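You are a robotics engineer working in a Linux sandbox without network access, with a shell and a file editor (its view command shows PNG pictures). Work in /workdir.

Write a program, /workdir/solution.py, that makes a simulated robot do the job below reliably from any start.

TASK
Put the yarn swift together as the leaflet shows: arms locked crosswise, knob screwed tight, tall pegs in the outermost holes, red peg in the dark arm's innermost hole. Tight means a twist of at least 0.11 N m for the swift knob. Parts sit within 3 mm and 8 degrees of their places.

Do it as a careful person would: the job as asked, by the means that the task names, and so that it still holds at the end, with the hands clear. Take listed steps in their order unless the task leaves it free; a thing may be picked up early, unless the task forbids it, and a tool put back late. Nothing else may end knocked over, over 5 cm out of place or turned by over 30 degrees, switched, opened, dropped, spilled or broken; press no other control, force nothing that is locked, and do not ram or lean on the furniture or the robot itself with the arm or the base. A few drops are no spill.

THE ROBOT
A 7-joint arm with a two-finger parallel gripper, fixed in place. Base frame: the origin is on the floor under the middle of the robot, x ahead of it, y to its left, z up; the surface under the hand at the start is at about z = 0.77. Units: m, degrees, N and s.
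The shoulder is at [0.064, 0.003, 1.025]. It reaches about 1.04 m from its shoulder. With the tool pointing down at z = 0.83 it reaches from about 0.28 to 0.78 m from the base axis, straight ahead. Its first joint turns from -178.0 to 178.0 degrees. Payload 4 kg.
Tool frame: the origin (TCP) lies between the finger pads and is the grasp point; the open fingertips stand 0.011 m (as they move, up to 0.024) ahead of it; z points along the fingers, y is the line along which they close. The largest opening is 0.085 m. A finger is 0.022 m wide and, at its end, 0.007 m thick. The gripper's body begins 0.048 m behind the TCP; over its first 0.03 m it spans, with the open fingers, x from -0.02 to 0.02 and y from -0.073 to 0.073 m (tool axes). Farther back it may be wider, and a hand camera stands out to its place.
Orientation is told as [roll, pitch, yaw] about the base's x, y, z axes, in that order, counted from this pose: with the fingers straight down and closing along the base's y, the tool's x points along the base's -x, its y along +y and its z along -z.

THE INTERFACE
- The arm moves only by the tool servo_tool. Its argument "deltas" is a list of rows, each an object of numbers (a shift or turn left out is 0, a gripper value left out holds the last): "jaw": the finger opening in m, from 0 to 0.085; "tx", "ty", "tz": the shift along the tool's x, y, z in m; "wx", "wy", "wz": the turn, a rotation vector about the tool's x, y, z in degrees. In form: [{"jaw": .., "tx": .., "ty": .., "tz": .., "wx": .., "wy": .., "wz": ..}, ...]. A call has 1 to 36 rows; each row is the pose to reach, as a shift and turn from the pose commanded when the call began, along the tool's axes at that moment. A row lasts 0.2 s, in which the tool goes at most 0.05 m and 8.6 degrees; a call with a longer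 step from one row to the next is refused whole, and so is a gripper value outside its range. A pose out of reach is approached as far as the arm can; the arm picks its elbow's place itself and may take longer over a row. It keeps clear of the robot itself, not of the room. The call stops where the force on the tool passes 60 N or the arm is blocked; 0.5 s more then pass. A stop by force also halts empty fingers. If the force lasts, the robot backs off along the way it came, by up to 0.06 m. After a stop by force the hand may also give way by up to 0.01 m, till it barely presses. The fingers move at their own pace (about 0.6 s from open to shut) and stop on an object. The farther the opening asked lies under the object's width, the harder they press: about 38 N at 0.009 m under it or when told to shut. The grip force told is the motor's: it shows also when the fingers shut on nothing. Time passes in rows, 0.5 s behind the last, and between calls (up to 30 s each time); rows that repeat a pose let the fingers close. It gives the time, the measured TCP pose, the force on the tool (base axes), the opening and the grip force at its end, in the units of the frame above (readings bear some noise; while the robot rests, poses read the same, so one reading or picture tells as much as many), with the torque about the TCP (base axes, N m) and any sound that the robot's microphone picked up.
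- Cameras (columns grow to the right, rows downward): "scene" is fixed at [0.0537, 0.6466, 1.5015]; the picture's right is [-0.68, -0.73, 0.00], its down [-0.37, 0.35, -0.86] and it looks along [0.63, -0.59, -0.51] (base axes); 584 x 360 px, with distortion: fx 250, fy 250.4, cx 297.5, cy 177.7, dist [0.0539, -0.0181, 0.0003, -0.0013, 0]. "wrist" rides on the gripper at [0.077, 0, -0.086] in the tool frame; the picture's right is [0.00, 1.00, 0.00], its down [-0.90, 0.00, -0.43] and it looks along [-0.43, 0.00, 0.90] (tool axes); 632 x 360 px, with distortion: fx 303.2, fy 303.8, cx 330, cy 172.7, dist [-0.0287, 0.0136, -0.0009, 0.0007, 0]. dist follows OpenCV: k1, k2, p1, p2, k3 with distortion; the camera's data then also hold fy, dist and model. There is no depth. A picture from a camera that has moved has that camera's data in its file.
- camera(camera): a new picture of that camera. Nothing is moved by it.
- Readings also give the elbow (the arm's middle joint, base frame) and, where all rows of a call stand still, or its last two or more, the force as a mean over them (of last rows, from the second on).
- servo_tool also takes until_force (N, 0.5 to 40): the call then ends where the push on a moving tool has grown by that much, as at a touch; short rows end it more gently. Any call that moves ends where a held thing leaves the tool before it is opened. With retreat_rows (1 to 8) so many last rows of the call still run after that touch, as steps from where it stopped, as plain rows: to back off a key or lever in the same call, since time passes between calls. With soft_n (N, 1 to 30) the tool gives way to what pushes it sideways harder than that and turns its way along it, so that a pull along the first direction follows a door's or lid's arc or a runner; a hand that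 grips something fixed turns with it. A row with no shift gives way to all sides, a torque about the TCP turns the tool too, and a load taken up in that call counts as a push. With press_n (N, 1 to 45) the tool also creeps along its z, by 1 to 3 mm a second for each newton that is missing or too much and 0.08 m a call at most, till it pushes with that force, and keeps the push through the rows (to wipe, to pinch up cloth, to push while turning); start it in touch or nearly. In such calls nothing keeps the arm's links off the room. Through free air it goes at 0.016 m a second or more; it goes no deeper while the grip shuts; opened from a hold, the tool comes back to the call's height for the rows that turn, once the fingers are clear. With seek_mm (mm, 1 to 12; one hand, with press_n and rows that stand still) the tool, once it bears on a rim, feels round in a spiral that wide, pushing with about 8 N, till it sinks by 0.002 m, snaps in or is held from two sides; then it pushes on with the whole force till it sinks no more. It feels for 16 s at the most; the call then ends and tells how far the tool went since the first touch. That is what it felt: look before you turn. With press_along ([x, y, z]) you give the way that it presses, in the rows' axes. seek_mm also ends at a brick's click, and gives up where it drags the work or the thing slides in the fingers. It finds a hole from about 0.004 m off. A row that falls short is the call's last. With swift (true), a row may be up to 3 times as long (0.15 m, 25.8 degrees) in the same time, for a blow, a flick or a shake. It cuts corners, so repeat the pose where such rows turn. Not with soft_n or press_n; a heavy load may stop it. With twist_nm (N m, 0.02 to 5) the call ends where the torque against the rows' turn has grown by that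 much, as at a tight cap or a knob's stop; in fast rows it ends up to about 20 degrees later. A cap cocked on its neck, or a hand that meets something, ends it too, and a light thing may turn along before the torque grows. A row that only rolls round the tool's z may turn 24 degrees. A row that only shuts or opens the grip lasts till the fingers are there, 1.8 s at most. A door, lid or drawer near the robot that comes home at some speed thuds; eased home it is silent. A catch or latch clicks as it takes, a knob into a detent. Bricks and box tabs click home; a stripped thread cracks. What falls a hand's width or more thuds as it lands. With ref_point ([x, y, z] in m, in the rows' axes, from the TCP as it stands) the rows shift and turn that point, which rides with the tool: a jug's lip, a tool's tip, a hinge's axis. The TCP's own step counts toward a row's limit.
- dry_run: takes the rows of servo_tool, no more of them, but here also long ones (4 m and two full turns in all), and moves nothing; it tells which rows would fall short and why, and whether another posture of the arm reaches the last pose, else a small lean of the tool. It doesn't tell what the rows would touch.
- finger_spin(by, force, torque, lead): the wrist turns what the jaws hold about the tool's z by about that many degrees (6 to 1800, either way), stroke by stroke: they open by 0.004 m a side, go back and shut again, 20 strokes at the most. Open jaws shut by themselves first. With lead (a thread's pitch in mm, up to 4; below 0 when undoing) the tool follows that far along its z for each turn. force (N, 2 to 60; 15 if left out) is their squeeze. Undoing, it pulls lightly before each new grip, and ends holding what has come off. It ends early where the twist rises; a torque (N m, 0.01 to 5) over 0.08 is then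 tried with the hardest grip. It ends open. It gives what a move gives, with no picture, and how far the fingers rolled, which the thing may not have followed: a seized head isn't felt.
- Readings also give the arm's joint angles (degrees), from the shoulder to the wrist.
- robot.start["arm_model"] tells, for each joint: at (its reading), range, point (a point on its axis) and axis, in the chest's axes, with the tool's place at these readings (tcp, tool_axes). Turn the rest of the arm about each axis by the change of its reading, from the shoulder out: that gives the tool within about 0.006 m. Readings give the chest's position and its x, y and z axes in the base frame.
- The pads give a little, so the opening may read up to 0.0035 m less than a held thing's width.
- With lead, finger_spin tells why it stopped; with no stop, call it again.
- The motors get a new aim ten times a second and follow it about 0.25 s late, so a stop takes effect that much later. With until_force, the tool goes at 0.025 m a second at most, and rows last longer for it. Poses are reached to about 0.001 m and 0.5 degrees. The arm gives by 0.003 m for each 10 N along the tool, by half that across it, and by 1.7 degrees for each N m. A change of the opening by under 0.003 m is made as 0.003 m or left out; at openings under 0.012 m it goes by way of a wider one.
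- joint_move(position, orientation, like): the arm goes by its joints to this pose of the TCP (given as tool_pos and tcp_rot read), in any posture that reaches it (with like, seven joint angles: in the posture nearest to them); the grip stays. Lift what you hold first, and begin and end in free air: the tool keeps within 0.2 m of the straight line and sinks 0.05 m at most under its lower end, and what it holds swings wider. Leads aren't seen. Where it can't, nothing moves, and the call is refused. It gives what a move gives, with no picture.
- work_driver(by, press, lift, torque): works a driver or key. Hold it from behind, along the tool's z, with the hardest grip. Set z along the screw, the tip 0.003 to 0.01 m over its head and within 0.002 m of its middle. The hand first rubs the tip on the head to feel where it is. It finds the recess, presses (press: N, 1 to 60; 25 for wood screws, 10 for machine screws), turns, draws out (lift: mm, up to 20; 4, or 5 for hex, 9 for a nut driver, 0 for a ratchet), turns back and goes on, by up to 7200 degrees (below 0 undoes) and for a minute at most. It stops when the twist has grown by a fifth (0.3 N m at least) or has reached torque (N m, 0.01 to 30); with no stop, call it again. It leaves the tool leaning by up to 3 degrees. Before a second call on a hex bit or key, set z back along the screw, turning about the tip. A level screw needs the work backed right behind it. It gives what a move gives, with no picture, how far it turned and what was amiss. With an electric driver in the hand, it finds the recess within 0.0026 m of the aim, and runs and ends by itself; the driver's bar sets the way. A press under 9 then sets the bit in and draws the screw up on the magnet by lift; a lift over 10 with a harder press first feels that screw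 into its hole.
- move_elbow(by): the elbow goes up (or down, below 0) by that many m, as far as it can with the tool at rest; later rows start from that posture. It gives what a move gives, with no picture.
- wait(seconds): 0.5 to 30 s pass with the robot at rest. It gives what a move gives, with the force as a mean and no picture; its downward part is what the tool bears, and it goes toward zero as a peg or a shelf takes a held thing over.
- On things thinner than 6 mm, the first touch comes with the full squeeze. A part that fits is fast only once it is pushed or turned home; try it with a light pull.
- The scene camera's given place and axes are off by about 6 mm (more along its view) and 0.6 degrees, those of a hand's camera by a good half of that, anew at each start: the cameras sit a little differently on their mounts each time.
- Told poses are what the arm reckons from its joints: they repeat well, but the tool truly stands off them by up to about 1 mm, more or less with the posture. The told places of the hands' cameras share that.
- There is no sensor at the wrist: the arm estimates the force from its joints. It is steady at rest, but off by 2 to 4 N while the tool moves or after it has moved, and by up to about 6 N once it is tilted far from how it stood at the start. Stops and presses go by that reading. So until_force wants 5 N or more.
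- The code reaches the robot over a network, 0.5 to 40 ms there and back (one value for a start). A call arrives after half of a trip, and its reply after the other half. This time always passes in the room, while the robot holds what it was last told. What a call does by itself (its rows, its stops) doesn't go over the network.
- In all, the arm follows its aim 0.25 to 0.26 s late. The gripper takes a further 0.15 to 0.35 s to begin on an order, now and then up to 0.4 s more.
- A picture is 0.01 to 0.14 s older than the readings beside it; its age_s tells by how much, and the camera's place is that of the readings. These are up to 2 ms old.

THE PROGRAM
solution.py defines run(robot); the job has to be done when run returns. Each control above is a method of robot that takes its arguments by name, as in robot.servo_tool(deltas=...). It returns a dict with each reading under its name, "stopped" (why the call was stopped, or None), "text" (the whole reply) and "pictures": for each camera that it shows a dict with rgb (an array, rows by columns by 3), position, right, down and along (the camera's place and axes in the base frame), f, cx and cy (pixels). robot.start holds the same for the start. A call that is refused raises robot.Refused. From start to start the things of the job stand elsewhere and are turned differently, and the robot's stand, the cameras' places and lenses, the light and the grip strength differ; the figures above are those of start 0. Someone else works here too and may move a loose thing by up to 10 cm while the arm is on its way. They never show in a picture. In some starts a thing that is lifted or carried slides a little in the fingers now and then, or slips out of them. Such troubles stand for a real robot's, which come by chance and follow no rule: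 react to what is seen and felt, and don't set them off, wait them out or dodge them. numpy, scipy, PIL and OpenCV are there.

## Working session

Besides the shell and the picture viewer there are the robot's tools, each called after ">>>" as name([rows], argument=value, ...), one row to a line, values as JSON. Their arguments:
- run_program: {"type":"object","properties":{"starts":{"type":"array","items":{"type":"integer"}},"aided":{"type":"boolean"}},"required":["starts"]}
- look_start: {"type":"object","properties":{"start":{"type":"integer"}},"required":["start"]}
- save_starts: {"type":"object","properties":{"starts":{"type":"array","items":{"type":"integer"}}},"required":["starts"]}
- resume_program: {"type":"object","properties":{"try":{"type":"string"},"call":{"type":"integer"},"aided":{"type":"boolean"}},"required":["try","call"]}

Start 0 reads:
time: 0.0
tool_pos: [0.4596, -0.0153, 1.0251]
tcp_rot: [0.0, 0.0, 0.0]
force: [0.0, 0.0, 0.0]
moment: [0.0, 0.0, 0.0]
gripper_width: 0.0851
grip_force: 0.1
joint angles: [126.1, -50.5, 77.3, 95.9, 49.2, 95.9, 131.2]
elbow: [0.257, -0.2529, 1.2971]
chest position: [0.0002, -0.0002, 1.0247]
chest axes: [[1.0, 0.0, 0.0], [0.0, 1.0, 0.0], [0.0, 0.0, 1.0]]
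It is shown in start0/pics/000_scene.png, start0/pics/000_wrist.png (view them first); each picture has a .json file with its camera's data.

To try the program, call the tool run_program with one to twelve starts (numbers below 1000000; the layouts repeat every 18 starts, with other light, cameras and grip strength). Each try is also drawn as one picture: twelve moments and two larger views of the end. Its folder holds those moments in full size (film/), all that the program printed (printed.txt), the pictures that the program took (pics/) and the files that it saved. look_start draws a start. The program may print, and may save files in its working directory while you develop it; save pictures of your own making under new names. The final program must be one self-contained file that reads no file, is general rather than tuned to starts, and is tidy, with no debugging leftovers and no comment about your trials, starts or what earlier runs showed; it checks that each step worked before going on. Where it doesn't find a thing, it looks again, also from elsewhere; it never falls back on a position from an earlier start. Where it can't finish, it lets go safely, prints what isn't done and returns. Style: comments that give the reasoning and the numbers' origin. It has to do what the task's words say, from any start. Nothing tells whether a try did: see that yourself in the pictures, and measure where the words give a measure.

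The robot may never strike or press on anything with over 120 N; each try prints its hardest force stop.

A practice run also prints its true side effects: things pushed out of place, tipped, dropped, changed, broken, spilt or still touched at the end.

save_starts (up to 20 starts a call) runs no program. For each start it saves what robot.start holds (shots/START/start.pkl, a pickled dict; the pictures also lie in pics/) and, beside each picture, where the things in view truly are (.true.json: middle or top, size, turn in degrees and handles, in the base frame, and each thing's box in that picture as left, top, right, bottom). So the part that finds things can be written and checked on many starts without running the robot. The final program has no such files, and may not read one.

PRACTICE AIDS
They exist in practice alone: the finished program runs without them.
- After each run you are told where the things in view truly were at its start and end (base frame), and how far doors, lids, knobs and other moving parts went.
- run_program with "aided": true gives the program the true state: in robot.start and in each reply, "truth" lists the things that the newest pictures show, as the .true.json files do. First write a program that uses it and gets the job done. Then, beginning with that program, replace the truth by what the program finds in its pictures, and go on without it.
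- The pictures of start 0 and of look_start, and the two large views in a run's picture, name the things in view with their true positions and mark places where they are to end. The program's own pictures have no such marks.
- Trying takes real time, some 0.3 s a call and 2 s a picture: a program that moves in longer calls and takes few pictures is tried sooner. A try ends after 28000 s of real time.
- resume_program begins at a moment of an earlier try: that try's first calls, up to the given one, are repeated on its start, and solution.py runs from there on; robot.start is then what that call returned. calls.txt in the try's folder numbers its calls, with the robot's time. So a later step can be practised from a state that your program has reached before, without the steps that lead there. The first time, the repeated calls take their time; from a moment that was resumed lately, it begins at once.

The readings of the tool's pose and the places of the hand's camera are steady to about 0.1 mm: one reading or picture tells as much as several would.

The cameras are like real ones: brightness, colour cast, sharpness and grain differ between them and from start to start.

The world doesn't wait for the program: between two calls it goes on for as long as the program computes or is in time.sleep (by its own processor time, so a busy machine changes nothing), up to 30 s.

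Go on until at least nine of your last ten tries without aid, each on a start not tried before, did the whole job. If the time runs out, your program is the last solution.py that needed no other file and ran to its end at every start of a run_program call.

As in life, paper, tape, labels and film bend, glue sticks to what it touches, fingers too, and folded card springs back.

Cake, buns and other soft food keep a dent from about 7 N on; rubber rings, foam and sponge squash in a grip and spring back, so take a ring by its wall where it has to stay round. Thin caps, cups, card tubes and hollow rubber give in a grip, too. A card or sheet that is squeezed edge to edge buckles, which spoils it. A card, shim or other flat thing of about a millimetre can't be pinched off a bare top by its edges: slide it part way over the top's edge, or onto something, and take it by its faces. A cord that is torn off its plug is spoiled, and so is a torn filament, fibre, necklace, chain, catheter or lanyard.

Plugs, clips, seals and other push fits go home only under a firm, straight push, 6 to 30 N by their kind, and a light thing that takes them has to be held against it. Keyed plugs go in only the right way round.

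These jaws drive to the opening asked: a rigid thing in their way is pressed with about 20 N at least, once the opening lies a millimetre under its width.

```bash
cd /workdir; ls -laR . | head -50; cat start0/pics/*.json; nproc; python3 -c "import cv2, numpy, scipy; print(cv2.__version__, numpy.__version__, scipy.__version__)"
```

```text
.:
total 16
drwxr-xr-x  4 agent agent 4096 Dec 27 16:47 .
drwxr-xr-x 22 root  root  4096 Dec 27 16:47 ..
drwxr-xr-x  2 agent agent 4096 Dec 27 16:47 pics
drwxr-xr-x  3 agent agent 4096 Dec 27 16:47 start0

./pics:
total 8
drwxr-xr-x 2 agent agent 4096 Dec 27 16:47 .
drwxr-xr-x 4 agent agent 4096 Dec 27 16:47 ..

./start0:
total 12
drwxr-xr-x 3 agent agent 4096 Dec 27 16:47 .
drwxr-xr-x 4 agent agent 4096 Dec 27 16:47 ..
drwxr-xr-x 2 agent agent 4096 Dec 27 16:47 pics

./start0/pics:
total 664
drwxr-xr-x 2 agent agent   4096 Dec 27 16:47 .
drwxr-xr-x 3 agent agent   4096 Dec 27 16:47 ..
-rw-r--r-- 1 agent agent    276 Jan  1  1970 000_scene.json
-rw-r--r-- 1 agent agent 321879 Jan  1  1970 000_scene.png
-rw-r--r-- 1 agent agent    277 Jan  1  1970 000_wrist.json
-rw-r--r-- 1 agent agent 337580 Jan  1  1970 000_wrist.png
{"position": [0.0537, 0.6466, 1.5015], "right": [-0.683, -0.7304, 0.0], "down": [-0.3735, 0.3493, -0.8593], "along": [0.6276, -0.587, -0.5114], "f": 250.0, "cx": 297.5, "cy": 177.7, "fy": 250.4, "dist": [0.0539, -0.0181, 0.0003, -0.0013, 0], "model": "radial", "age_s": 0.074}{"position": [0.3833, -0.0148, 1.1114], "right": [0.0007, 1.0, -0.0003], "down": [0.9027, -0.0005, 0.4303], "along": [0.4303, -0.0006, -0.9027], "f": 303.2, "cx": 330.0, "cy": 172.7, "fy": 303.8, "dist": [-0.0287, 0.0136, -0.0009, 0.0007, 0], "model": "radial", "age_s": 0.043}2
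4.12.0 2.3.5 1.16.1
```

View /workdir/start0/pics/000_scene.png

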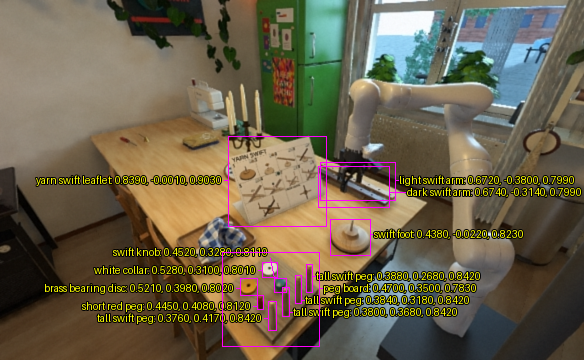

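View /workdir/start0/pics/000_wrist.png

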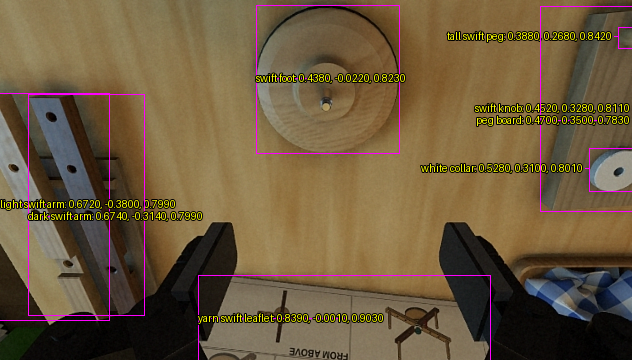

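>>> save_starts(starts=[0,1,2,3,4,5,6,7,8,9,10,11,12,13,14,15,16,17])

```text
shots/0: start.pkl, pics/000_scene.true.json, pics/000_wrist.true.json
shots/1: start.pkl, pics/000_scene.true.json, pics/000_wrist.true.json
shots/2: start.pkl, pics/000_scene.true.json, pics/000_wrist.true.json
shots/3: start.pkl, pics/000_scene.true.json, pics/000_wrist.true.json
shots/4: start.pkl, pics/000_scene.true.json, pics/000_wrist.true.json
shots/5: start.pkl, pics/000_scene.true.json, pics/000_wrist.true.json
shots/6: start.pkl, pics/000_scene.true.json, pics/000_wrist.true.json
shots/7: start.pkl, pics/000_scene.true.json, pics/000_wrist.true.json
shots/8: start.pkl, pics/000_scene.true.json, pics/000_wrist.true.json
shots/9: start.pkl, pics/000_scene.true.json, pics/000_wrist.true.json
shots/10: start.pkl, pics/000_scene.true.json, pics/000_wrist.true.json
shots/11: start.pkl, pics/000_scene.true.json, pics/000_wrist.true.json
shots/12: start.pkl, pics/000_scene.true.json, pics/000_wrist.true.json
shots/13: start.pkl, pics/000_scene.true.json, pics/000_wrist.true.json
shots/14: start.pkl, pics/000_scene.true.json, pics/000_wrist.true.json
shots/15: start.pkl, pics/000_scene.true.json, pics/000_wrist.true.json
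shots/16: start.pkl, pics/000_scene.true.json, pics/000_wrist.true.json
shots/17: start.pkl, pics/000_scene.true.json, pics/000_wrist.true.json
```

>>> look_start(start=1)

```text
time: 0.0
tool_pos: [0.4497, 0.0946, 1.0618]
tcp_rot: [0.0, 0.1, -0.2]
force: [0.0, 0.0, 0.0]
moment: [0.0, 0.0, 0.0]
gripper_width: 0.0852
grip_force: 0.1
joint angles: [-30.4, 24.5, -65.4, 87.4, 22.3, 82.6, 143.9]
elbow: [0.2018, -0.094, 1.4099]
chest position: [0.0001, -0.0, 1.0249]
chest axes: [[1.0, -0.0004, 0.0], [0.0004, 1.0, 0.0], [0.0, 0.0, 1.0]]
pictures: runs/002_start1/pics/000_scene.png, runs/002_start1/pics/000_wrist.png
```

```bash
cd /workdir; cat shots/0/pics/000_scene.true.json; echo; cat shots/0/pics/000_wrist.true.json; echo; python3 -c "
import pickle
d=pickle.load(open('shots/0/start.pkl','rb'))
for k,v in d.items():
    if k=='pictures':
        for c,p in v.items(): print(c,{a:(b if a!='rgb' else b.shape) for a,b in p.items()})
    else: print(k,repr(v))
"; ls shots/0/pics
```

```text
{"time_s": 0.0, "things": [{"name": "swift foot", "centre": [0.438, -0.022, 0.823], "size": [0.154, 0.154, 0.105], "yaw": -76.0, "tilt": 0, "foot_top_z": [0.77, 0.875], "box": [330, 219, 370, 255]}, {"name": "brass bearing disc", "centre": [0.521, 0.398, 0.802], "size": [0.052, 0.049, 0.012], "yaw": -85.0, "tilt": 0, "foot_top_z": [0.796, 0.808], "box": [240, 278, 257, 295]}, {"name": "light swift arm", "centre": [0.672, -0.38, 0.799], "size": [0.46, 0.032, 0.018], "yaw": -1.0, "tilt": 0, "foot_top_z": [0.79, 0.808], "box": [320, 162, 395, 200]}, {"name": "dark swift arm", "centre": [0.674, -0.314, 0.799], "size": [0.46, 0.032, 0.018], "yaw": -1.0, "tilt": 0, "foot_top_z": [0.79, 0.808], "box": [318, 166, 389, 207]}, {"name": "white collar", "centre": [0.528, 0.31, 0.801], "size": [0.052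, 0.049, 0.01], "yaw": -85.0, "tilt": 0, "foot_top_z": [0.796, 0.806], "box": [262, 262, 277, 277]}, {"name": "tall swift peg", "centre": [0.376, 0.417, 0.842], "size": [0.016, 0.016, 0.125], "yaw": -85.0, "tilt": 0, "foot_top_z": [0.779, 0.904], "box": [268, 301, 276, 330]}, {"name": "tall swift peg", "centre": [0.38, 0.368, 0.842], "size": [0.016, 0.016, 0.125], "yaw": -85.0, "tilt": 0, "foot_top_z": [0.779, 0.904], "box": [282, 287, 289, 316]}, {"name": "tall swift peg", "centre": [0.384, 0.318, 0.842], "size": [0.016, 0.016, 0.125], "yaw": -85.0, "tilt": 0, "foot_top_z": [0.779, 0.904], "box": [295, 275, 301, 303]}, {"name": "tall swift peg", "centre": [0.388, 0.268, 0.842], "size": [0.016, 0.016, 0.125], "yaw": -85.0, "tilt": 0, "foot_top_z": [0.779, 0.904], "box": [306, 264, 312, 292]}, {"name": "short red peg", "centre": [0.445, 0.408, 0.812], "size": [0.016, 0.016, 0.065], "yaw": -85.0, "tilt": 0, "foot_top_z": [0.779, 0.844], "box": [257, 295, 263, 309]}, {"name": "swift knob", "centre": [0.452, 0.328, 0.811], "size": [0.036, 0.036, 0.031], "yaw": -85.0, "tilt": 0, "foot_top_z": [0.796, 0.827], "box": [274, 278, 286, 292]}, {"name": "yarn swift leaflet", "centre": [0.839, -0.001, 0.903], "size": [0.42, 0.193, 0.265], "yaw": -99.0, "tilt": 0, "foot_top_z": [0.77, 1.035], "box": [228, 136, 326, 226]}, {"name": "peg board", "centre": [0.47, 0.35, 0.783], "size": [0.2, 0.22, 0.026], "yaw": -85.0, "tilt": 0, "foot_top_z": [0.77, 0.796], "box": [222, 252, 319, 346]}]}
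{"time_s": 0.0, "things": [{"name": "swift foot", "centre": [0.438, -0.022, 0.823], "size": [0.154, 0.154, 0.105], "yaw": -76.0, "tilt": 0, "foot_top_z": [0.77, 0.875], "box": [256, 5, 399, 153]}, {"name": "brass bearing disc", "centre": [0.521, 0.398, 0.802], "size": [0.052, 0.049, 0.012], "yaw": -85.0, "tilt": 0, "foot_top_z": [0.796, 0.808]}, {"name": "light swift arm", "centre": [0.672, -0.38, 0.799], "size": [0.46, 0.032, 0.018], "yaw": -1.0, "tilt": 0, "foot_top_z": [0.79, 0.808], "box": [-4, 93, 109, 320]}, {"name": "dark swift arm", "centre": [0.674, -0.314, 0.799], "size": [0.46, 0.032, 0.018], "yaw": -1.0, "tilt": 0, "foot_top_z": [0.79, 0.808], "box": [28, 94, 144, 315]}, {"name": "white collar", "centre": [0.528, 0.31, 0.801], "size": [0.052, 0.049, 0.01], "yaw": -85.0, "tilt": 0, "foot_top_z": [0.796, 0.806], "box": [589, 148, 644, 191]}, {"name": "tall swift peg", "centre": [0.376, 0.417, 0.842], "size": [0.016, 0.016, 0.125], "yaw": -85.0, "tilt": 0, "foot_top_z": [0.779, 0.904]}, {"name": "tall swift peg", "centre": [0.38, 0.368, 0.842], "size": [0.016, 0.016, 0.125], "yaw": -85.0, "tilt": 0, "foot_top_z": [0.779, 0.904]}, {"name": "tall swift peg", "centre": [0.384, 0.318, 0.842], "size": [0.016, 0.016, 0.125], "yaw": -85.0, "tilt": 0, "foot_top_z": [0.779, 0.904]}, {"name": "tall swift peg", "centre": [0.388, 0.268, 0.842], "size": [0.016, 0.016, 0.125], "yaw": -85.0, "tilt": 0, "foot_top_z": [0.779, 0.904], "box": [618, 27, 666, 48]}, {"name": "short red peg", "centre": [0.445, 0.408, 0.812], "size": [0.016, 0.016, 0.065], "yaw": -85.0, "tilt": 0, "foot_top_z": [0.779, 0.844]}, {"name": "swift knob", "centre": [0.452, 0.328, 0.811], "size": [0.036, 0.036, 0.031], "yaw": -85.0, "tilt": 0, "foot_top_z": [0.796, 0.827], "box": [647, 91, 666, 123]}, {"name":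 "yarn swift leaflet", "centre": [0.839, -0.001, 0.903], "size": [0.42, 0.193, 0.265], "yaw": -99.0, "tilt": 0, "foot_top_z": [0.77, 1.035], "box": [198, 275, 490, 362]}, {"name": "peg board", "centre": [0.47, 0.35, 0.783], "size": [0.2, 0.22, 0.026], "yaw": -85.0, "tilt": 0, "foot_top_z": [0.77, 0.796], "box": [540, 6, 667, 211]}]}
stopped None
text 'time: 0.0\ntool_pos: [0.4596, -0.0153, 1.0251]\ntcp_rot: [0.0, 0.0, 0.0]\nforce: [0.0, 0.0, 0.0]\nmoment: [0.0, 0.0, 0.0]\ngripper_width: 0.0851\ngrip_force: 0.1\njoint angles: [126.1, -50.5, 77.3, 95.9, 49.2, 95.9, 131.2]\nelbow: [0.257, -0.2529, 1.2971]\nchest position: [0.0002, -0.0002, 1.0247]\nchest axes: [[1.0, 0.0, 0.0], [0.0, 1.0, 0.0], [0.0, 0.0, 1.0]]'
time 0.0
tool_pos [0.4596, -0.0153, 1.0251]
tcp_rot [0.0, 0.0, 0.0]
force [0.0, 0.0, 0.0]
moment [0.0, 0.0, 0.0]
gripper_width 0.0851
grip_force 0.1
joint angles [126.1, -50.5, 77.3, 95.9, 49.2, 95.9, 131.2]
elbow [0.257, -0.2529, 1.2971]
chest position [0.0002, -0.0002, 1.0247]
chest axes [[1.0, 0.0, 0.0], [0.0, 1.0, 0.0], [0.0, 0.0, 1.0]]
scene {'position': array([0.0537, 0.6466, 1.5015]), 'right': array([-0.683 , -0.7304,  0.    ]), 'down': array([-0.3735,  0.3493, -0.8593]), 'along': array([ 0.6276, -0.587 , -0.5114]), 'f': 250.0, 'cx': 297.5, 'cy': 177.7, 'fy': 250.4, 'dist': array([ 0.0539, -0.0181,  0.0003, -0.0013,  0.    ]), 'model': 'radial', 'age_s': 0.074, 'rgb': (360, 584, 3)}
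wrist {'position': array([ 0.3833, -0.0148,  1.1114]), 'right': array([ 7.e-04,  1.e+00, -3.e-04]), 'down': array([ 9.027e-01, -5.000e-04,  4.303e-01]), 'along': array([ 4.303e-01, -6.000e-04, -9.027e-01]), 'f': 303.2, 'cx': 330.0, 'cy': 172.7, 'fy': 303.8, 'dist': array([-0.0287,  0.0136, -0.0009,  0.0007,  0.    ]), 'model': 'radial', 'age_s': 0.043, 'rgb': (360, 632, 3)}
arm_model {'at': [126.09, -50.48, 77.33, 95.94, 49.17, 95.9, 131.21], 'range': [[-175.0, 175.0], [-126.0, 126.0], [-175.0, 175.0], [2.0, 145.0], [-175.0, 175.0], [-117.0, 117.0], [-175.0, 175.0]], 'point': [[0.06, 0.0, -0.1284], [0.0643, 0.0032, 0.0], [0.1651, -0.1242, 0.1339], [0.2572, -0.253, 0.2726], [0.3903, -0.0946, 0.2987], [0.4596, -0.0152, 0.3096], [0.4595, -0.0152, 0.1421]], 'axis': [[0.0, 0.0, 1.0], [-0.8081, -0.5891, 0.0], [-0.4544, 0.6233, -0.6364], [-0.5431, 0.3725, 0.7526], [-0.6553, -0.7484, -0.1025], [-0.7523, 0.6588, -0.0001], [0.0001, 0.0003, 1.0]], 'slides': [False, False, False, False, False, False, False], 'tcp': [0.4595, -0.0152, 0.0001], 'tool_axes': [[-1.0, 0.0, 0.0001], [0.0, 1.0, -0.0003], [-0.0001, -0.0003, -1.0]]}
000_scene.json
000_scene.png
000_scene.true.json
000_wrist.json
000_wrist.png
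000_wrist.true.json
```

View /workdir/runs/002_start1/pics/000_scene.png

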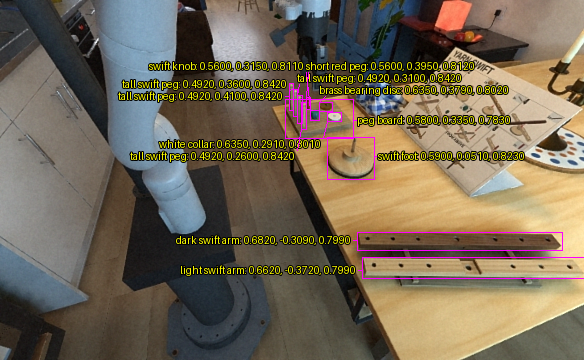

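```bash
cd /workdir; mkdir -p dev; cat > dev/mont.py <<'E'
import pickle, numpy as np, cv2, json
for cam in ['scene','wrist']:
  for part in range(2):
    ims=[]
    for s in range(part*9,part*9+9):
        d=pickle.load(open(f'shots/{s}/start.pkl','rb'))
        im=d['pictures'][cam]['rgb'][:,:,::-1].copy()
        c=np.zeros((380,660,3),np.uint8); h,w=im.shape[:2]; c[:min(h,380),:min(w,660)]=im[:380,:660]
        cv2.putText(c,f'{s} {w}x{h}',(5,20),0,0.7,(0,255,255),2)
        ims.append(c)
    M=np.vstack([np.hstack(ims[i*3:i*3+3]) for i in range(3)])
    cv2.imwrite(f'dev/m_{cam}{part}.png',M)
for s in range(18):
    d=pickle.load(open(f'shots/{s}/start.pkl','rb'))
    t=json.load(open(f'shots/{s}/pics/000_scene.true.json'))['things']
    print(s,d['tool_pos'],d['tcp_rot'],d['joint angles'],'sh',d['arm_model']['point'][1],d['chest position'],'cam',d['pictures']['scene']['position'],d['pictures']['scene']['f'],d['pictures']['wrist']['f'], d['pictures']['wrist']['position']-np.array(d['tool_pos']))
    for x in t:
        if 'tall' in x['name']: continue
        print('    ',x['name'],x['centre'],x['size'],x['yaw'],x['tilt'],x['foot_top_z'])
E
python3 dev/mont.py
```

```text
0 [0.4596, -0.0153, 1.0251] [0.0, 0.0, 0.0] [126.1, -50.5, 77.3, 95.9, 49.2, 95.9, 131.2] sh [0.0643, 0.0032, 0.0] [0.0002, -0.0002, 1.0247] cam [0.0537 0.6466 1.5015] 250.0 303.2 [-0.0763  0.0005  0.0863]
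     swift foot [0.438, -0.022, 0.823] [0.154, 0.154, 0.105] -76.0 0 [0.77, 0.875]
     brass bearing disc [0.521, 0.398, 0.802] [0.052, 0.049, 0.012] -85.0 0 [0.796, 0.808]
     light swift arm [0.672, -0.38, 0.799] [0.46, 0.032, 0.018] -1.0 0 [0.79, 0.808]
     dark swift arm [0.674, -0.314, 0.799] [0.46, 0.032, 0.018] -1.0 0 [0.79, 0.808]
     white collar [0.528, 0.31, 0.801] [0.052, 0.049, 0.01] -85.0 0 [0.796, 0.806]
     short red peg [0.445, 0.408, 0.812] [0.016, 0.016, 0.065] -85.0 0 [0.779, 0.844]
     swift knob [0.452, 0.328, 0.811] [0.036, 0.036, 0.031] -85.0 0 [0.796, 0.827]
     yarn swift leaflet [0.839, -0.001, 0.903] [0.42, 0.193, 0.265] -99.0 0 [0.77, 1.035]
     peg board [0.47, 0.35, 0.783] [0.2, 0.22, 0.026] -85.0 0 [0.77, 0.796]
1 [0.4497, 0.0946, 1.0618] [0.0, 0.1, -0.2] [-30.4, 24.5, -65.4, 87.4, 22.3, 82.6, 143.9] sh [0.0573, -0.0046, 0.0] [0.0001, -0.0, 1.0249] cam [ 0.2213 -0.496   1.3404] 251.4 303.2 [-0.0758  0.0001  0.0865]
     swift foot [0.59, 0.051, 0.823] [0.154, 0.154, 0.105] -88.0 0 [0.77, 0.875]
     brass bearing disc [0.635, 0.379, 0.802] [0.052, 0.049, 0.012] -90.0 0 [0.796, 0.808]
     light swift arm [0.662, -0.372, 0.799] [0.46, 0.032, 0.018] -18.0 0 [0.79, 0.808]
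     dark swift arm [0.682, -0.309, 0.799] [0.46, 0.032, 0.018] -18.0 0 [0.79, 0.808]
     white collar [0.635, 0.291, 0.801] [0.052, 0.049, 0.01] -90.0 0 [0.796, 0.806]
     short red peg [0.56, 0.395, 0.812] [0.016, 0.016, 0.065] -90.0 0 [0.779, 0.844]
     swift knob [0.56, 0.315, 0.811] [0.036, 0.036, 0.031] -90.0 0 [0.796, 0.827]
     peg board [0.58, 0.335, 0.783] [0.2, 0.22, 0.026] -90.0 0 [0.77, 0.796]
2 [0.3958, -0.1636, 1.0979] [0.0, 0.0, 0.0] [0.9, 8.5, 32.3, 88.8, -4.6, 84.0, -148.4] sh [0.0601, -0.0054, 0.0] [-0.0, 0.0, 1.0248] cam [ 0.0513 -0.6466  1.4999] 277.7 303.2 [-0.0764 -0.0006  0.0861]
     swift foot [0.458, 0.096, 0.823] [0.154, 0.154, 0.105] -178.0 0 [0.77, 0.875]
     brass bearing disc [0.473, 0.381, 0.802] [0.052, 0.049, 0.012] -87.0 0 [0.796, 0.808]
     light swift arm [0.571, -0.384, 0.799] [0.46, 0.032, 0.018] -5.0 0 [0.79, 0.808]
     dark swift arm [0.577, -0.318, 0.799] [0.46, 0.032, 0.018] -5.0 0 [0.79, 0.808]
     white collar [0.477, 0.293, 0.801] [0.052, 0.049, 0.01] -87.0 0 [0.796, 0.806]
     short red peg [0.397, 0.393, 0.812] [0.016, 0.016, 0.065] -87.0 0 [0.779, 0.844]
     swift knob [0.401, 0.313, 0.811] [0.036, 0.036, 0.031] -87.0 0 [0.796, 0.827]
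     arm rest board [0.574, -0.351, 0.78] [0.13, 0.3, 0.02] -95.0 0 [0.77, 0.79]
3 [0.2745, 0.3685, 1.0718] [-0.1, 0.0, -0.1] [58.3, 16.1, -1.9, 82.7, 0.6, 81.3, 119.7] sh [0.0646, -0.0028, 0.0] [-0.0, -0.0, 1.0247] cam [ 0.2197 -0.4953  1.3411] 196.9 303.2 [-0.0769 -0.0006  0.0865]
     swift foot [0.551, -0.002, 0.823] [0.154, 0.154, 0.105] 28.0 0 [0.77, 0.875]
     brass bearing disc [0.579, 0.398, 0.802] [0.052, 0.049, 0.012] -85.0 0 [0.796, 0.808]
     light swift arm [0.643, -0.349, 0.799] [0.46, 0.032, 0.018] -9.0 0 [0.79, 0.808]
     dark swift arm [0.653, -0.284, 0.799] [0.46, 0.032, 0.018] -9.0 0 [0.79, 0.808]
     white collar [0.586, 0.31, 0.801] [0.052, 0.049, 0.01] -85.0 0 [0.796, 0.806]
     short red peg [0.503, 0.408, 0.812] [0.016, 0.016, 0.065] -85.0 0 [0.779, 0.844]
     swift knob [0.509, 0.328, 0.811] [0.036, 0.036, 0.031] -85.0 0 [0.796, 0.827]
     peg board [0.528, 0.35, 0.783] [0.2, 0.22, 0.026] -85.0 0 [0.77, 0.796]
4 [0.4757, 0.0094, 1.0618] [0.0, -0.1, 0.1] [53.0, 34.7, 89.8, 88.1, -34.8, 91.4, -144.2] sh [0.0643, -0.0032, 0.0] [-0.0001, 0.0001, 1.0249] cam [ 0.2233 -0.4976  1.3404] 244.3 303.2 [-0.0778  0.0002  0.0862]
     swift foot [0.639, 0.046, 0.823] [0.154, 0.154, 0.105] -161.0 0 [0.77, 0.875]
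     brass bearing disc [0.635, 0.329, 0.802] [0.052, 0.049, 0.012] -90.0 0 [0.796, 0.808]
     light swift arm [0.637, -0.398, 0.799] [0.46, 0.032, 0.018] -5.0 0 [0.79, 0.808]
     dark swift arm [0.644, -0.333, 0.799] [0.46, 0.032, 0.018] -5.0 0 [0.79, 0.808]
     white collar [0.635, 0.241, 0.801] [0.052, 0.049, 0.01] -90.0 0 [0.796, 0.806]
     short red peg [0.56, 0.345, 0.812] [0.016, 0.016, 0.065] -90.0 0 [0.779, 0.844]
     swift knob [0.56, 0.265, 0.811] [0.036, 0.036, 0.031] -90.0 0 [0.796, 0.827]
     peg board [0.58, 0.285, 0.783] [0.2, 0.22, 0.026] -90.0 0 [0.77, 0.796]
5 [0.2509, 0.3857, 1.0354] [0.0, 0.0, 0.0] [63.4, 17.5, -0.1, 87.5, 0.0, 75.0, 116.5] sh [0.0648, -0.0024, 0.0] [0.0001, -0.0, 1.0247] cam [ 0.2198 -0.6448  1.3417] 209.5 303.2 [-0.0771 -0.0009  0.0865]
     swift foot [0.644, 0.081, 0.823] [0.154, 0.154, 0.105] -144.0 0 [0.77, 0.875]
     brass bearing disc [0.625, 0.45, 0.802] [0.052, 0.049, 0.012] -84.0 0 [0.796, 0.808]
     light swift arm [0.743, -0.328, 0.799] [0.46, 0.032, 0.018] 14.0 0 [0.79, 0.808]
     dark swift arm [0.727, -0.264, 0.799] [0.46, 0.032, 0.018] 14.0 0 [0.79, 0.808]
     white collar [0.635, 0.363, 0.801] [0.052, 0.049, 0.01] -84.0 0 [0.796, 0.806]
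     short red peg [0.549, 0.457, 0.812] [0.016, 0.016, 0.065] -84.0 0 [0.779, 0.844]
     swift knob [0.558, 0.378, 0.811] [0.036, 0.036, 0.031] -84.0 0 [0.796, 0.827]
     peg board [0.576, 0.4, 0.783] [0.2, 0.22, 0.026] -84.0 0 [0.77, 0.796]
6 [0.4645, 0.2821, 1.0359] [0.0, 0.0, 0.0] [26.4, 26.8, -13.7, 74.2, 6.3, 79.7, 140.1] sh [0.0624, -0.0048, 0.0] [0.0, 0.0001, 1.0249] cam [ 0.0542 -0.4995  1.5005] 225.2 303.2 [-0.0775 -0.0007  0.0866]
     swift foot [0.533, 0.096, 0.823] [0.154, 0.154, 0.105] -21.0 0 [0.77, 0.875]
     brass bearing disc [0.584, 0.372, 0.802] [0.052, 0.049, 0.012] -91.0 0 [0.796, 0.808]
     light swift arm [0.599, -0.386, 0.799] [0.46, 0.032, 0.018] -7.0 0 [0.79, 0.808]
     dark swift arm [0.607, -0.32, 0.799] [0.46, 0.032, 0.018] -7.0 0 [0.79, 0.808]
     white collar [0.584, 0.284, 0.801] [0.052, 0.049, 0.01] -91.0 0 [0.796, 0.806]
     short red peg [0.509, 0.389, 0.812] [0.016, 0.016, 0.065] -91.0 0 [0.779, 0.844]
     swift knob [0.509, 0.309, 0.811] [0.036, 0.036, 0.031] -91.0 0 [0.796, 0.827]
     peg board [0.529, 0.329, 0.783] [0.2, 0.22, 0.026] -91.0 0 [0.77, 0.796]Traceback (most recent call last):
  File "/workdir/dev/mont.py", line 19, in <module>
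    print('    ',x['name'],x['centre'],x['size'],x['yaw'],x['tilt'],x['foot_top_z'])
                                       ~^^^^^^^^
KeyError: 'size'
```

View /workdir/dev/m_scene0.png

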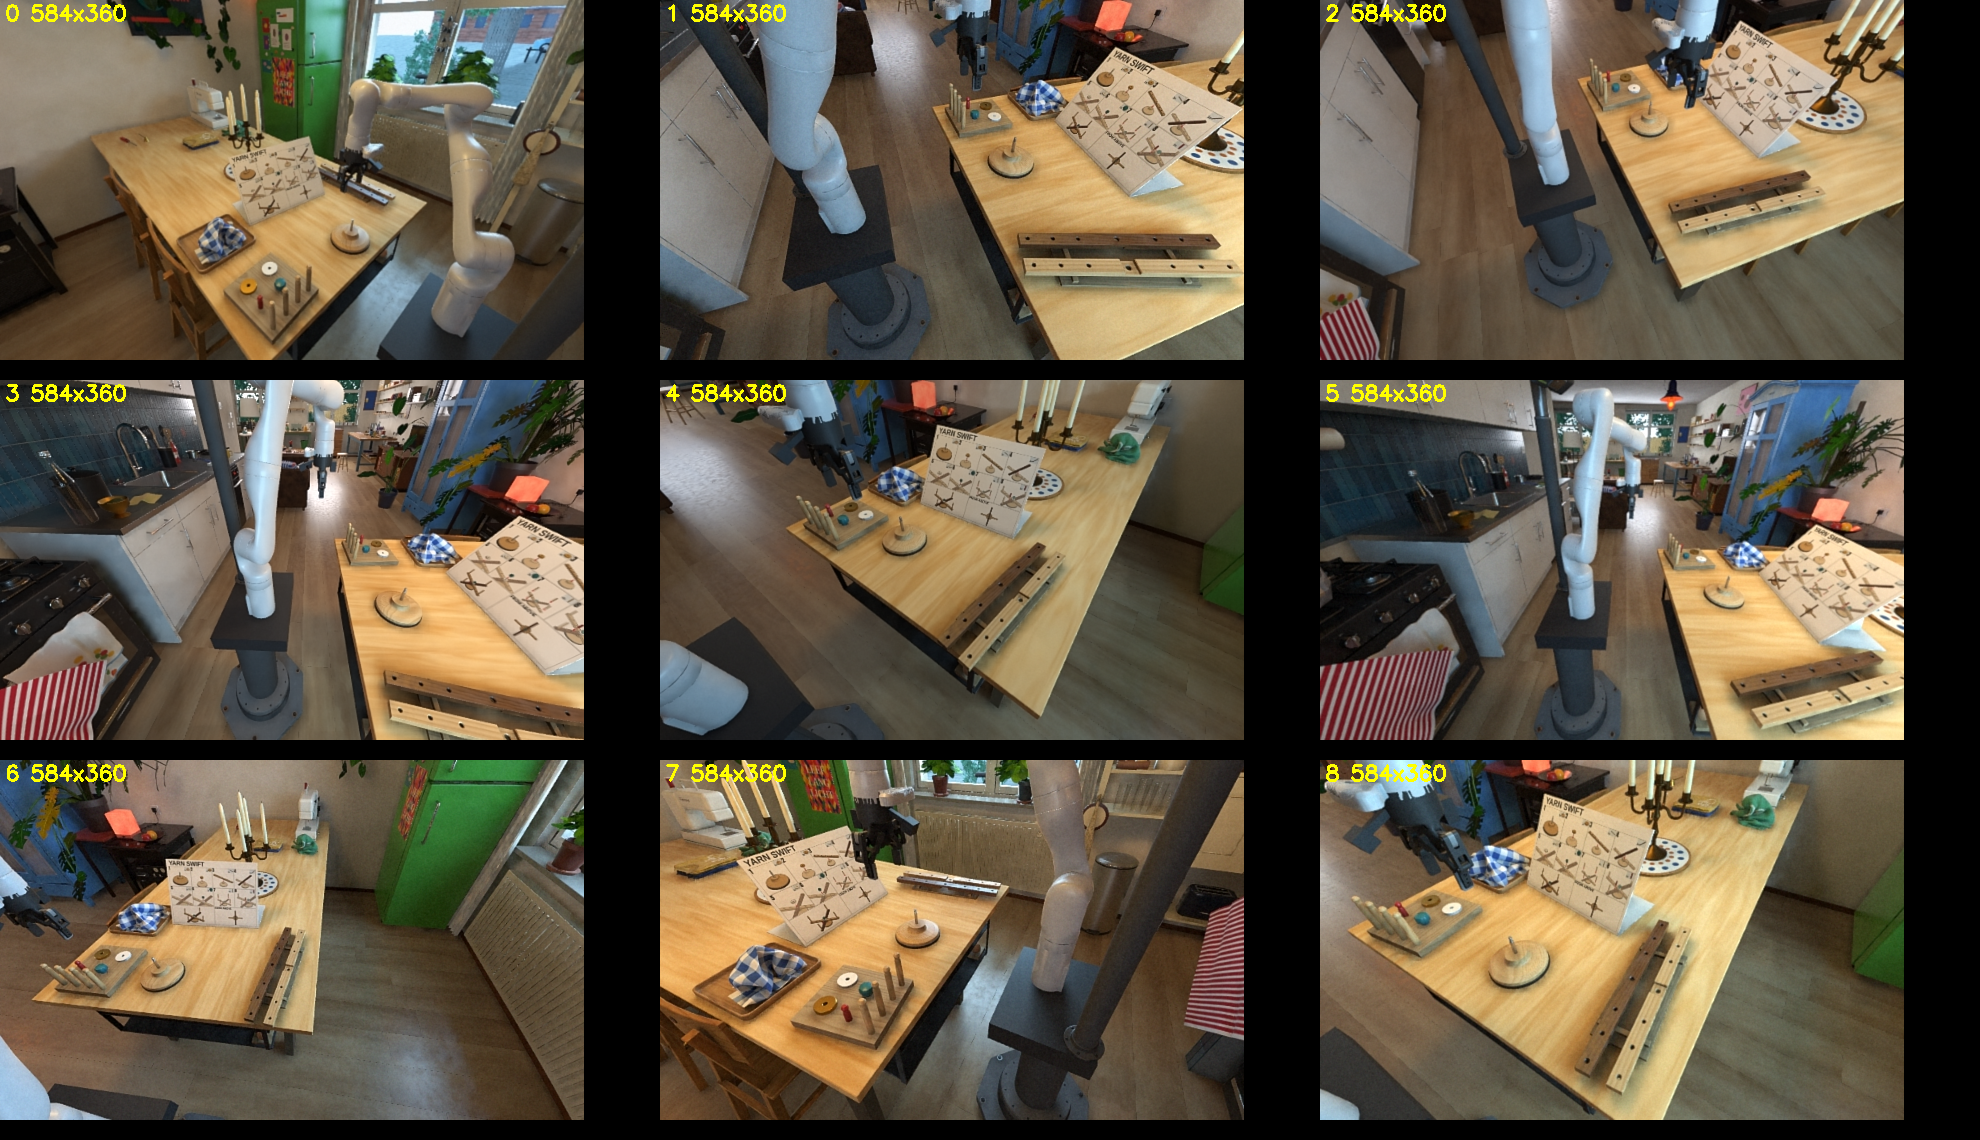

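View /workdir/dev/m_scene1.png

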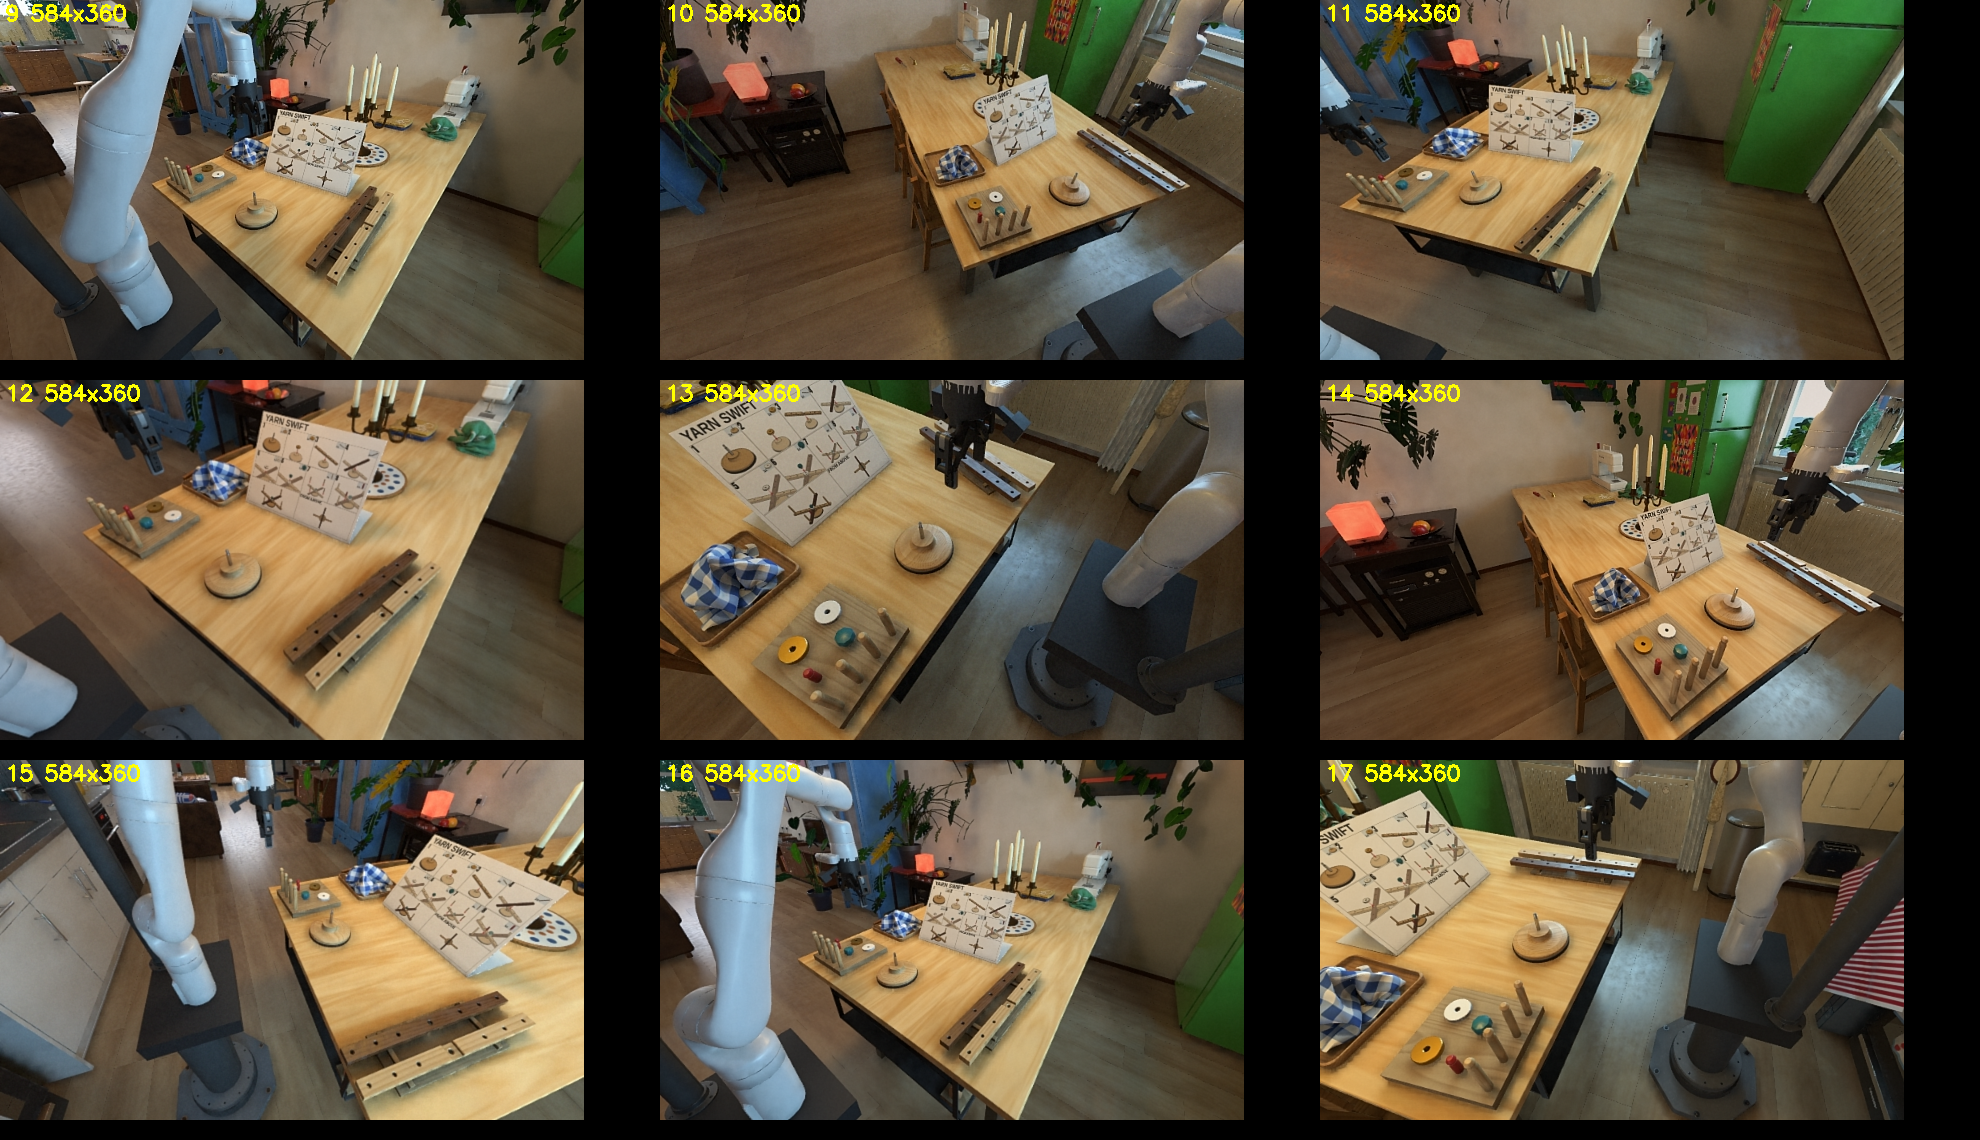

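```bash
cd /workdir; cat > dev/ls.py <<'E'
import pickle, numpy as np, json
for s in range(18):
    d=pickle.load(open(f'shots/{s}/start.pkl','rb'))
    t=json.load(open(f'shots/{s}/pics/000_scene.true.json'))['things']+json.load(open(f'shots/{s}/pics/000_wrist.true.json'))['things']
    D={}
    for x in t:
        if 'size' in x: D[x['name']]=x
        else: print('   ??',x)
    f=lambda n: (D[n]['centre'][:2],D[n]['yaw']) if n in D else None
    print(s,d['tool_pos'],[round(j) for j in d['joint angles']],'foot',f('swift foot'),'light',f('light swift arm'),'board',f('peg board'),'leaf',f('yarn swift leaflet'), [ (k,v['centre'],v['size']) for k,v in D.items() if not any(w in k for w in ['swift','peg','collar','disc','rest'])])
E
python3 dev/ls.py
```

```text
0 [0.4596, -0.0153, 1.0251] [126, -50, 77, 96, 49, 96, 131] foot ([0.438, -0.022], -76.0) light ([0.672, -0.38], -1.0) board ([0.47, 0.35], -85.0) leaf ([0.839, -0.001], -99.0) []
1 [0.4497, 0.0946, 1.0618] [-30, 24, -65, 87, 22, 83, 144] foot ([0.59, 0.051], -88.0) light ([0.662, -0.372], -18.0) board ([0.58, 0.335], -90.0) leaf None []
2 [0.3958, -0.1636, 1.0979] [1, 8, 32, 89, -5, 84, -148] foot ([0.458, 0.096], -178.0) light ([0.571, -0.384], -5.0) board None leaf None []
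3 [0.2745, 0.3685, 1.0718] [58, 16, -2, 83, 1, 81, 120] foot ([0.551, -0.002], 28.0) light ([0.643, -0.349], -9.0) board ([0.528, 0.35], -85.0) leaf None []
4 [0.4757, 0.0094, 1.0618] [53, 35, 90, 88, -35, 91, -144] foot ([0.639, 0.046], -161.0) light ([0.637, -0.398], -5.0) board ([0.58, 0.285], -90.0) leaf None []
5 [0.2509, 0.3857, 1.0354] [63, 18, 0, 88, 0, 75, 116] foot ([0.644, 0.081], -144.0) light ([0.743, -0.328], 14.0) board ([0.576, 0.4], -84.0) leaf None []
   ?? {'name': 'checked napkin', 'centre': [0.819, 0.365, 0.807], 'corners': [[0.9, 0.27, 0.783], [0.88, 0.422, 0.775], [0.762, 0.458, 0.791], [0.77, 0.278, 0.775]], 'top_z': 0.892, 'own_corners': [[0.9, 0.27, 0.783], [0.746, 0.405, 0.775], [0.858, 0.447, 0.775], [0.88, 0.422, 0.775]], 'lies_open': 0.23, 'box': [116, 142, 170, 173]}
   ?? {'name': 'checked napkin', 'centre': [0.819, 0.365, 0.807], 'corners': [[0.9, 0.27, 0.783], [0.88, 0.422, 0.775], [0.762, 0.458, 0.791], [0.77, 0.278, 0.775]], 'top_z': 0.892, 'own_corners': [[0.9, 0.27, 0.783], [0.746, 0.405, 0.775], [0.858, 0.447, 0.775], [0.88, 0.422, 0.775]], 'lies_open': 0.23, 'box': [322, 289, 444, 363]}
6 [0.4645, 0.2821, 1.0359] [26, 27, -14, 74, 6, 80, 140] foot ([0.533, 0.096], -21.0) light ([0.599, -0.386], -7.0) board ([0.529, 0.329], -91.0) leaf None []
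7 [0.4616, 0.1586, 1.0849] [-6, 21, -42, 79, 14, 85, 146] foot ([0.506, 0.003], -23.0) light ([0.579, -0.393], 7.0) board ([0.482, 0.326], -81.0) leaf None []
8 [0.4408, -0.0125, 1.0653] [122, -41, 79, 94, 41, 95, 138] foot ([0.494, -0.032], -128.0) light ([0.591, -0.385], 6.0) board ([0.473, 0.32], -83.0) leaf ([0.841, 0.001], -98.0) []
9 [0.4805, 0.0661, 1.0851] [-32, 28, -66, 80, 25, 88, 148] foot ([0.44, 0.033], -51.0) light ([0.611, -0.317], 4.0) board ([0.43, 0.385], -90.0) leaf ([0.803, 0.059], -80.0) []
10 [0.4546, -0.0692, 1.0967] [7, 12, 22, 84, -4, 85, -165] foot ([0.527, -0.016], 147.0) light ([0.605, -0.402], 6.0) board None leaf None []
11 [0.4325, 0.1563, 1.0863] [-20, 23, -63, 83, 20, 86, 137] foot ([0.642, 0.102], -2.0) light ([0.638, -0.322], -13.0) board ([0.576, 0.393], -88.0) leaf None []
12 [0.4278, 0.0284, 1.0993] [-51, 28, -86, 87, 28, 91, 146] foot ([0.49, -0.067], 160.0) light ([0.607, -0.448], -12.0) board ([0.477, 0.295], -85.0) leaf None []
13 [0.437, 0.1451, 1.0372] [-21, 24, -61, 91, 22, 78, 138] foot ([0.529, 0.188], 96.0) light ([0.606, -0.223], -17.0) board ([0.523, 0.488], -86.0) leaf None []
14 [0.4575, 0.0482, 1.0901] [-42, 37, -90, 83, 37, 96, 136] foot ([0.513, 0.058], 100.0) light ([0.511, -0.388], -12.0) board ([0.476, 0.35], -86.0) leaf ([0.826, 0.003], -83.0) []
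15 [0.3557, 0.2914, 1.0653] [42, 15, -4, 86, 1, 80, 135] foot ([0.525, 0.098], -71.0) light ([0.606, -0.38], 2.0) board ([0.521, 0.334], -85.0) leaf None []
   ?? {'name': 'checked napkin', 'centre': [0.769, 0.415, 0.807], 'corners': [[0.85, 0.32, 0.783], [0.83, 0.472, 0.775], [0.712, 0.508, 0.791], [0.72, 0.328, 0.775]], 'top_z': 0.892, 'own_corners': [[0.85, 0.32, 0.783], [0.696, 0.455, 0.775], [0.808, 0.497, 0.775], [0.83, 0.472, 0.775]], 'lies_open': 0.23, 'box': [219, 150, 262, 177]}
   ?? {'name': 'checked napkin', 'centre': [0.769, 0.415, 0.807], 'corners': [[0.85, 0.32, 0.783], [0.83, 0.472, 0.775], [0.712, 0.508, 0.791], [0.72, 0.328, 0.775]], 'top_z': 0.892, 'own_corners': [[0.85, 0.32, 0.783], [0.696, 0.455, 0.775], [0.808, 0.497, 0.775], [0.83, 0.472, 0.775]], 'lies_open': 0.23, 'box': [364, 247, 494, 351]}
16 [0.4781, 0.2584, 1.0521] [21, 26, -17, 72, 8, 82, 142] foot ([0.503, 0.118], 107.0) light ([0.585, -0.309], -3.0) board ([0.48, 0.385], -90.0) leaf None [('linen tray', [0.79, 0.415, 0.781], [0.23, 0.22, 0.022])]
17 [0.4199, 0.1099, 1.0661] [-35, 24, -75, 91, 24, 83, 138] foot ([0.584, 0.156], 30.0) light ([0.648, -0.257], 5.0) board None leaf None []
```

```bash
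cd /workdir; cat > dev/base.py <<'E'
import numpy as np, cv2, pickle
from scipy.spatial.transform import Rotation as Rot
R0=np.diag([-1.,1.,-1.])
def ori(r,p,y): return Rot.from_euler('xyz',[r,p,y],degrees=True).as_matrix()@R0
class Hand:
    def __init__(s,robot):
        s.robot=robot; s.take(robot.start); s.n=0
    def take(s,r):
        s.r=r; s.p=np.array(r['tool_pos'],float); s.R=ori(*r['tcp_rot']); return r
    def go(s,p=None,R=None,jaw=None,step=0.04,turn=8.0,hold=1,**kw):
        p=s.p if p is None else np.array(p,float); R=s.R if R is None else R
        while True:
            d=s.R.T@(p-s.p); w=np.degrees(Rot.from_matrix(s.R.T@R).as_rotvec())
            n=max(1,int(np.ceil(max(np.linalg.norm(d)/step,np.linalg.norm(w)/turn))))
            m=min(n,36-hold)
            rows=[]
            for i in list(range(1,m+1))+[m]*hold:
                a=i/n; row=dict(zip(('tx','ty','tz','wx','wy','wz'),map(float,np.r_[d*a,w*a])))
                if jaw is not None: row['jaw']=jaw
                rows.append(row)
            r=s.take(s.robot.servo_tool(deltas=rows,**kw))
            if m==n or r['stopped']: return r
    def pic(s,name,cam='wrist'):
        r=s.robot.camera(camera=cam)
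        p=r['pictures'][cam]
        pickle.dump({k:v for k,v in r.items()},open(f'{name}.pkl','wb'))
        return p
E
cat dev/base.py > solution.py; cat >> solution.py <<'E'
def run(robot):
    h=Hand(robot)
    print(robot.start.keys())
    r=h.go([0.5,0,1.1],ori(0,-30,0)); print(r['text']); print(r.keys(), r['pictures'].keys())
    h.pic('a0')
    for i,(y,x,z) in enumerate([(0,0.70,1.03),(0.1,0.76,1.05),(-0.1,0.76,1.05),(0.1,0.72,0.96),(-0.1,0.70,0.96)]):
        r=h.go([x,y,z],ori(0,-30,-9)); print(r['text'])
        h.pic(f'leaf{i}')
    r=h.go([0.5,0,1.05],ori(0,0,0)); 
    r=h.go([0.47,0.35,1.0],ori(0,20,0)); print(r['text']); h.pic('board0')
    r=h.go([0.47,0.35,0.95],ori(0,0,0)); print(r['text']); h.pic('board1')
    r=h.go([0.44,0.0,0.95],ori(0,0,0)); print(r['text']); h.pic('foot0')
    r=h.go([0.67,-0.35,1.0],ori(0,0,0)); print(r['text']); h.pic('arm0')
    r=h.go([0.67,-0.35,1.0],ori(0,0,90)); print(r['text']); h.pic('arm1')
E
```

```text
(no output)
```

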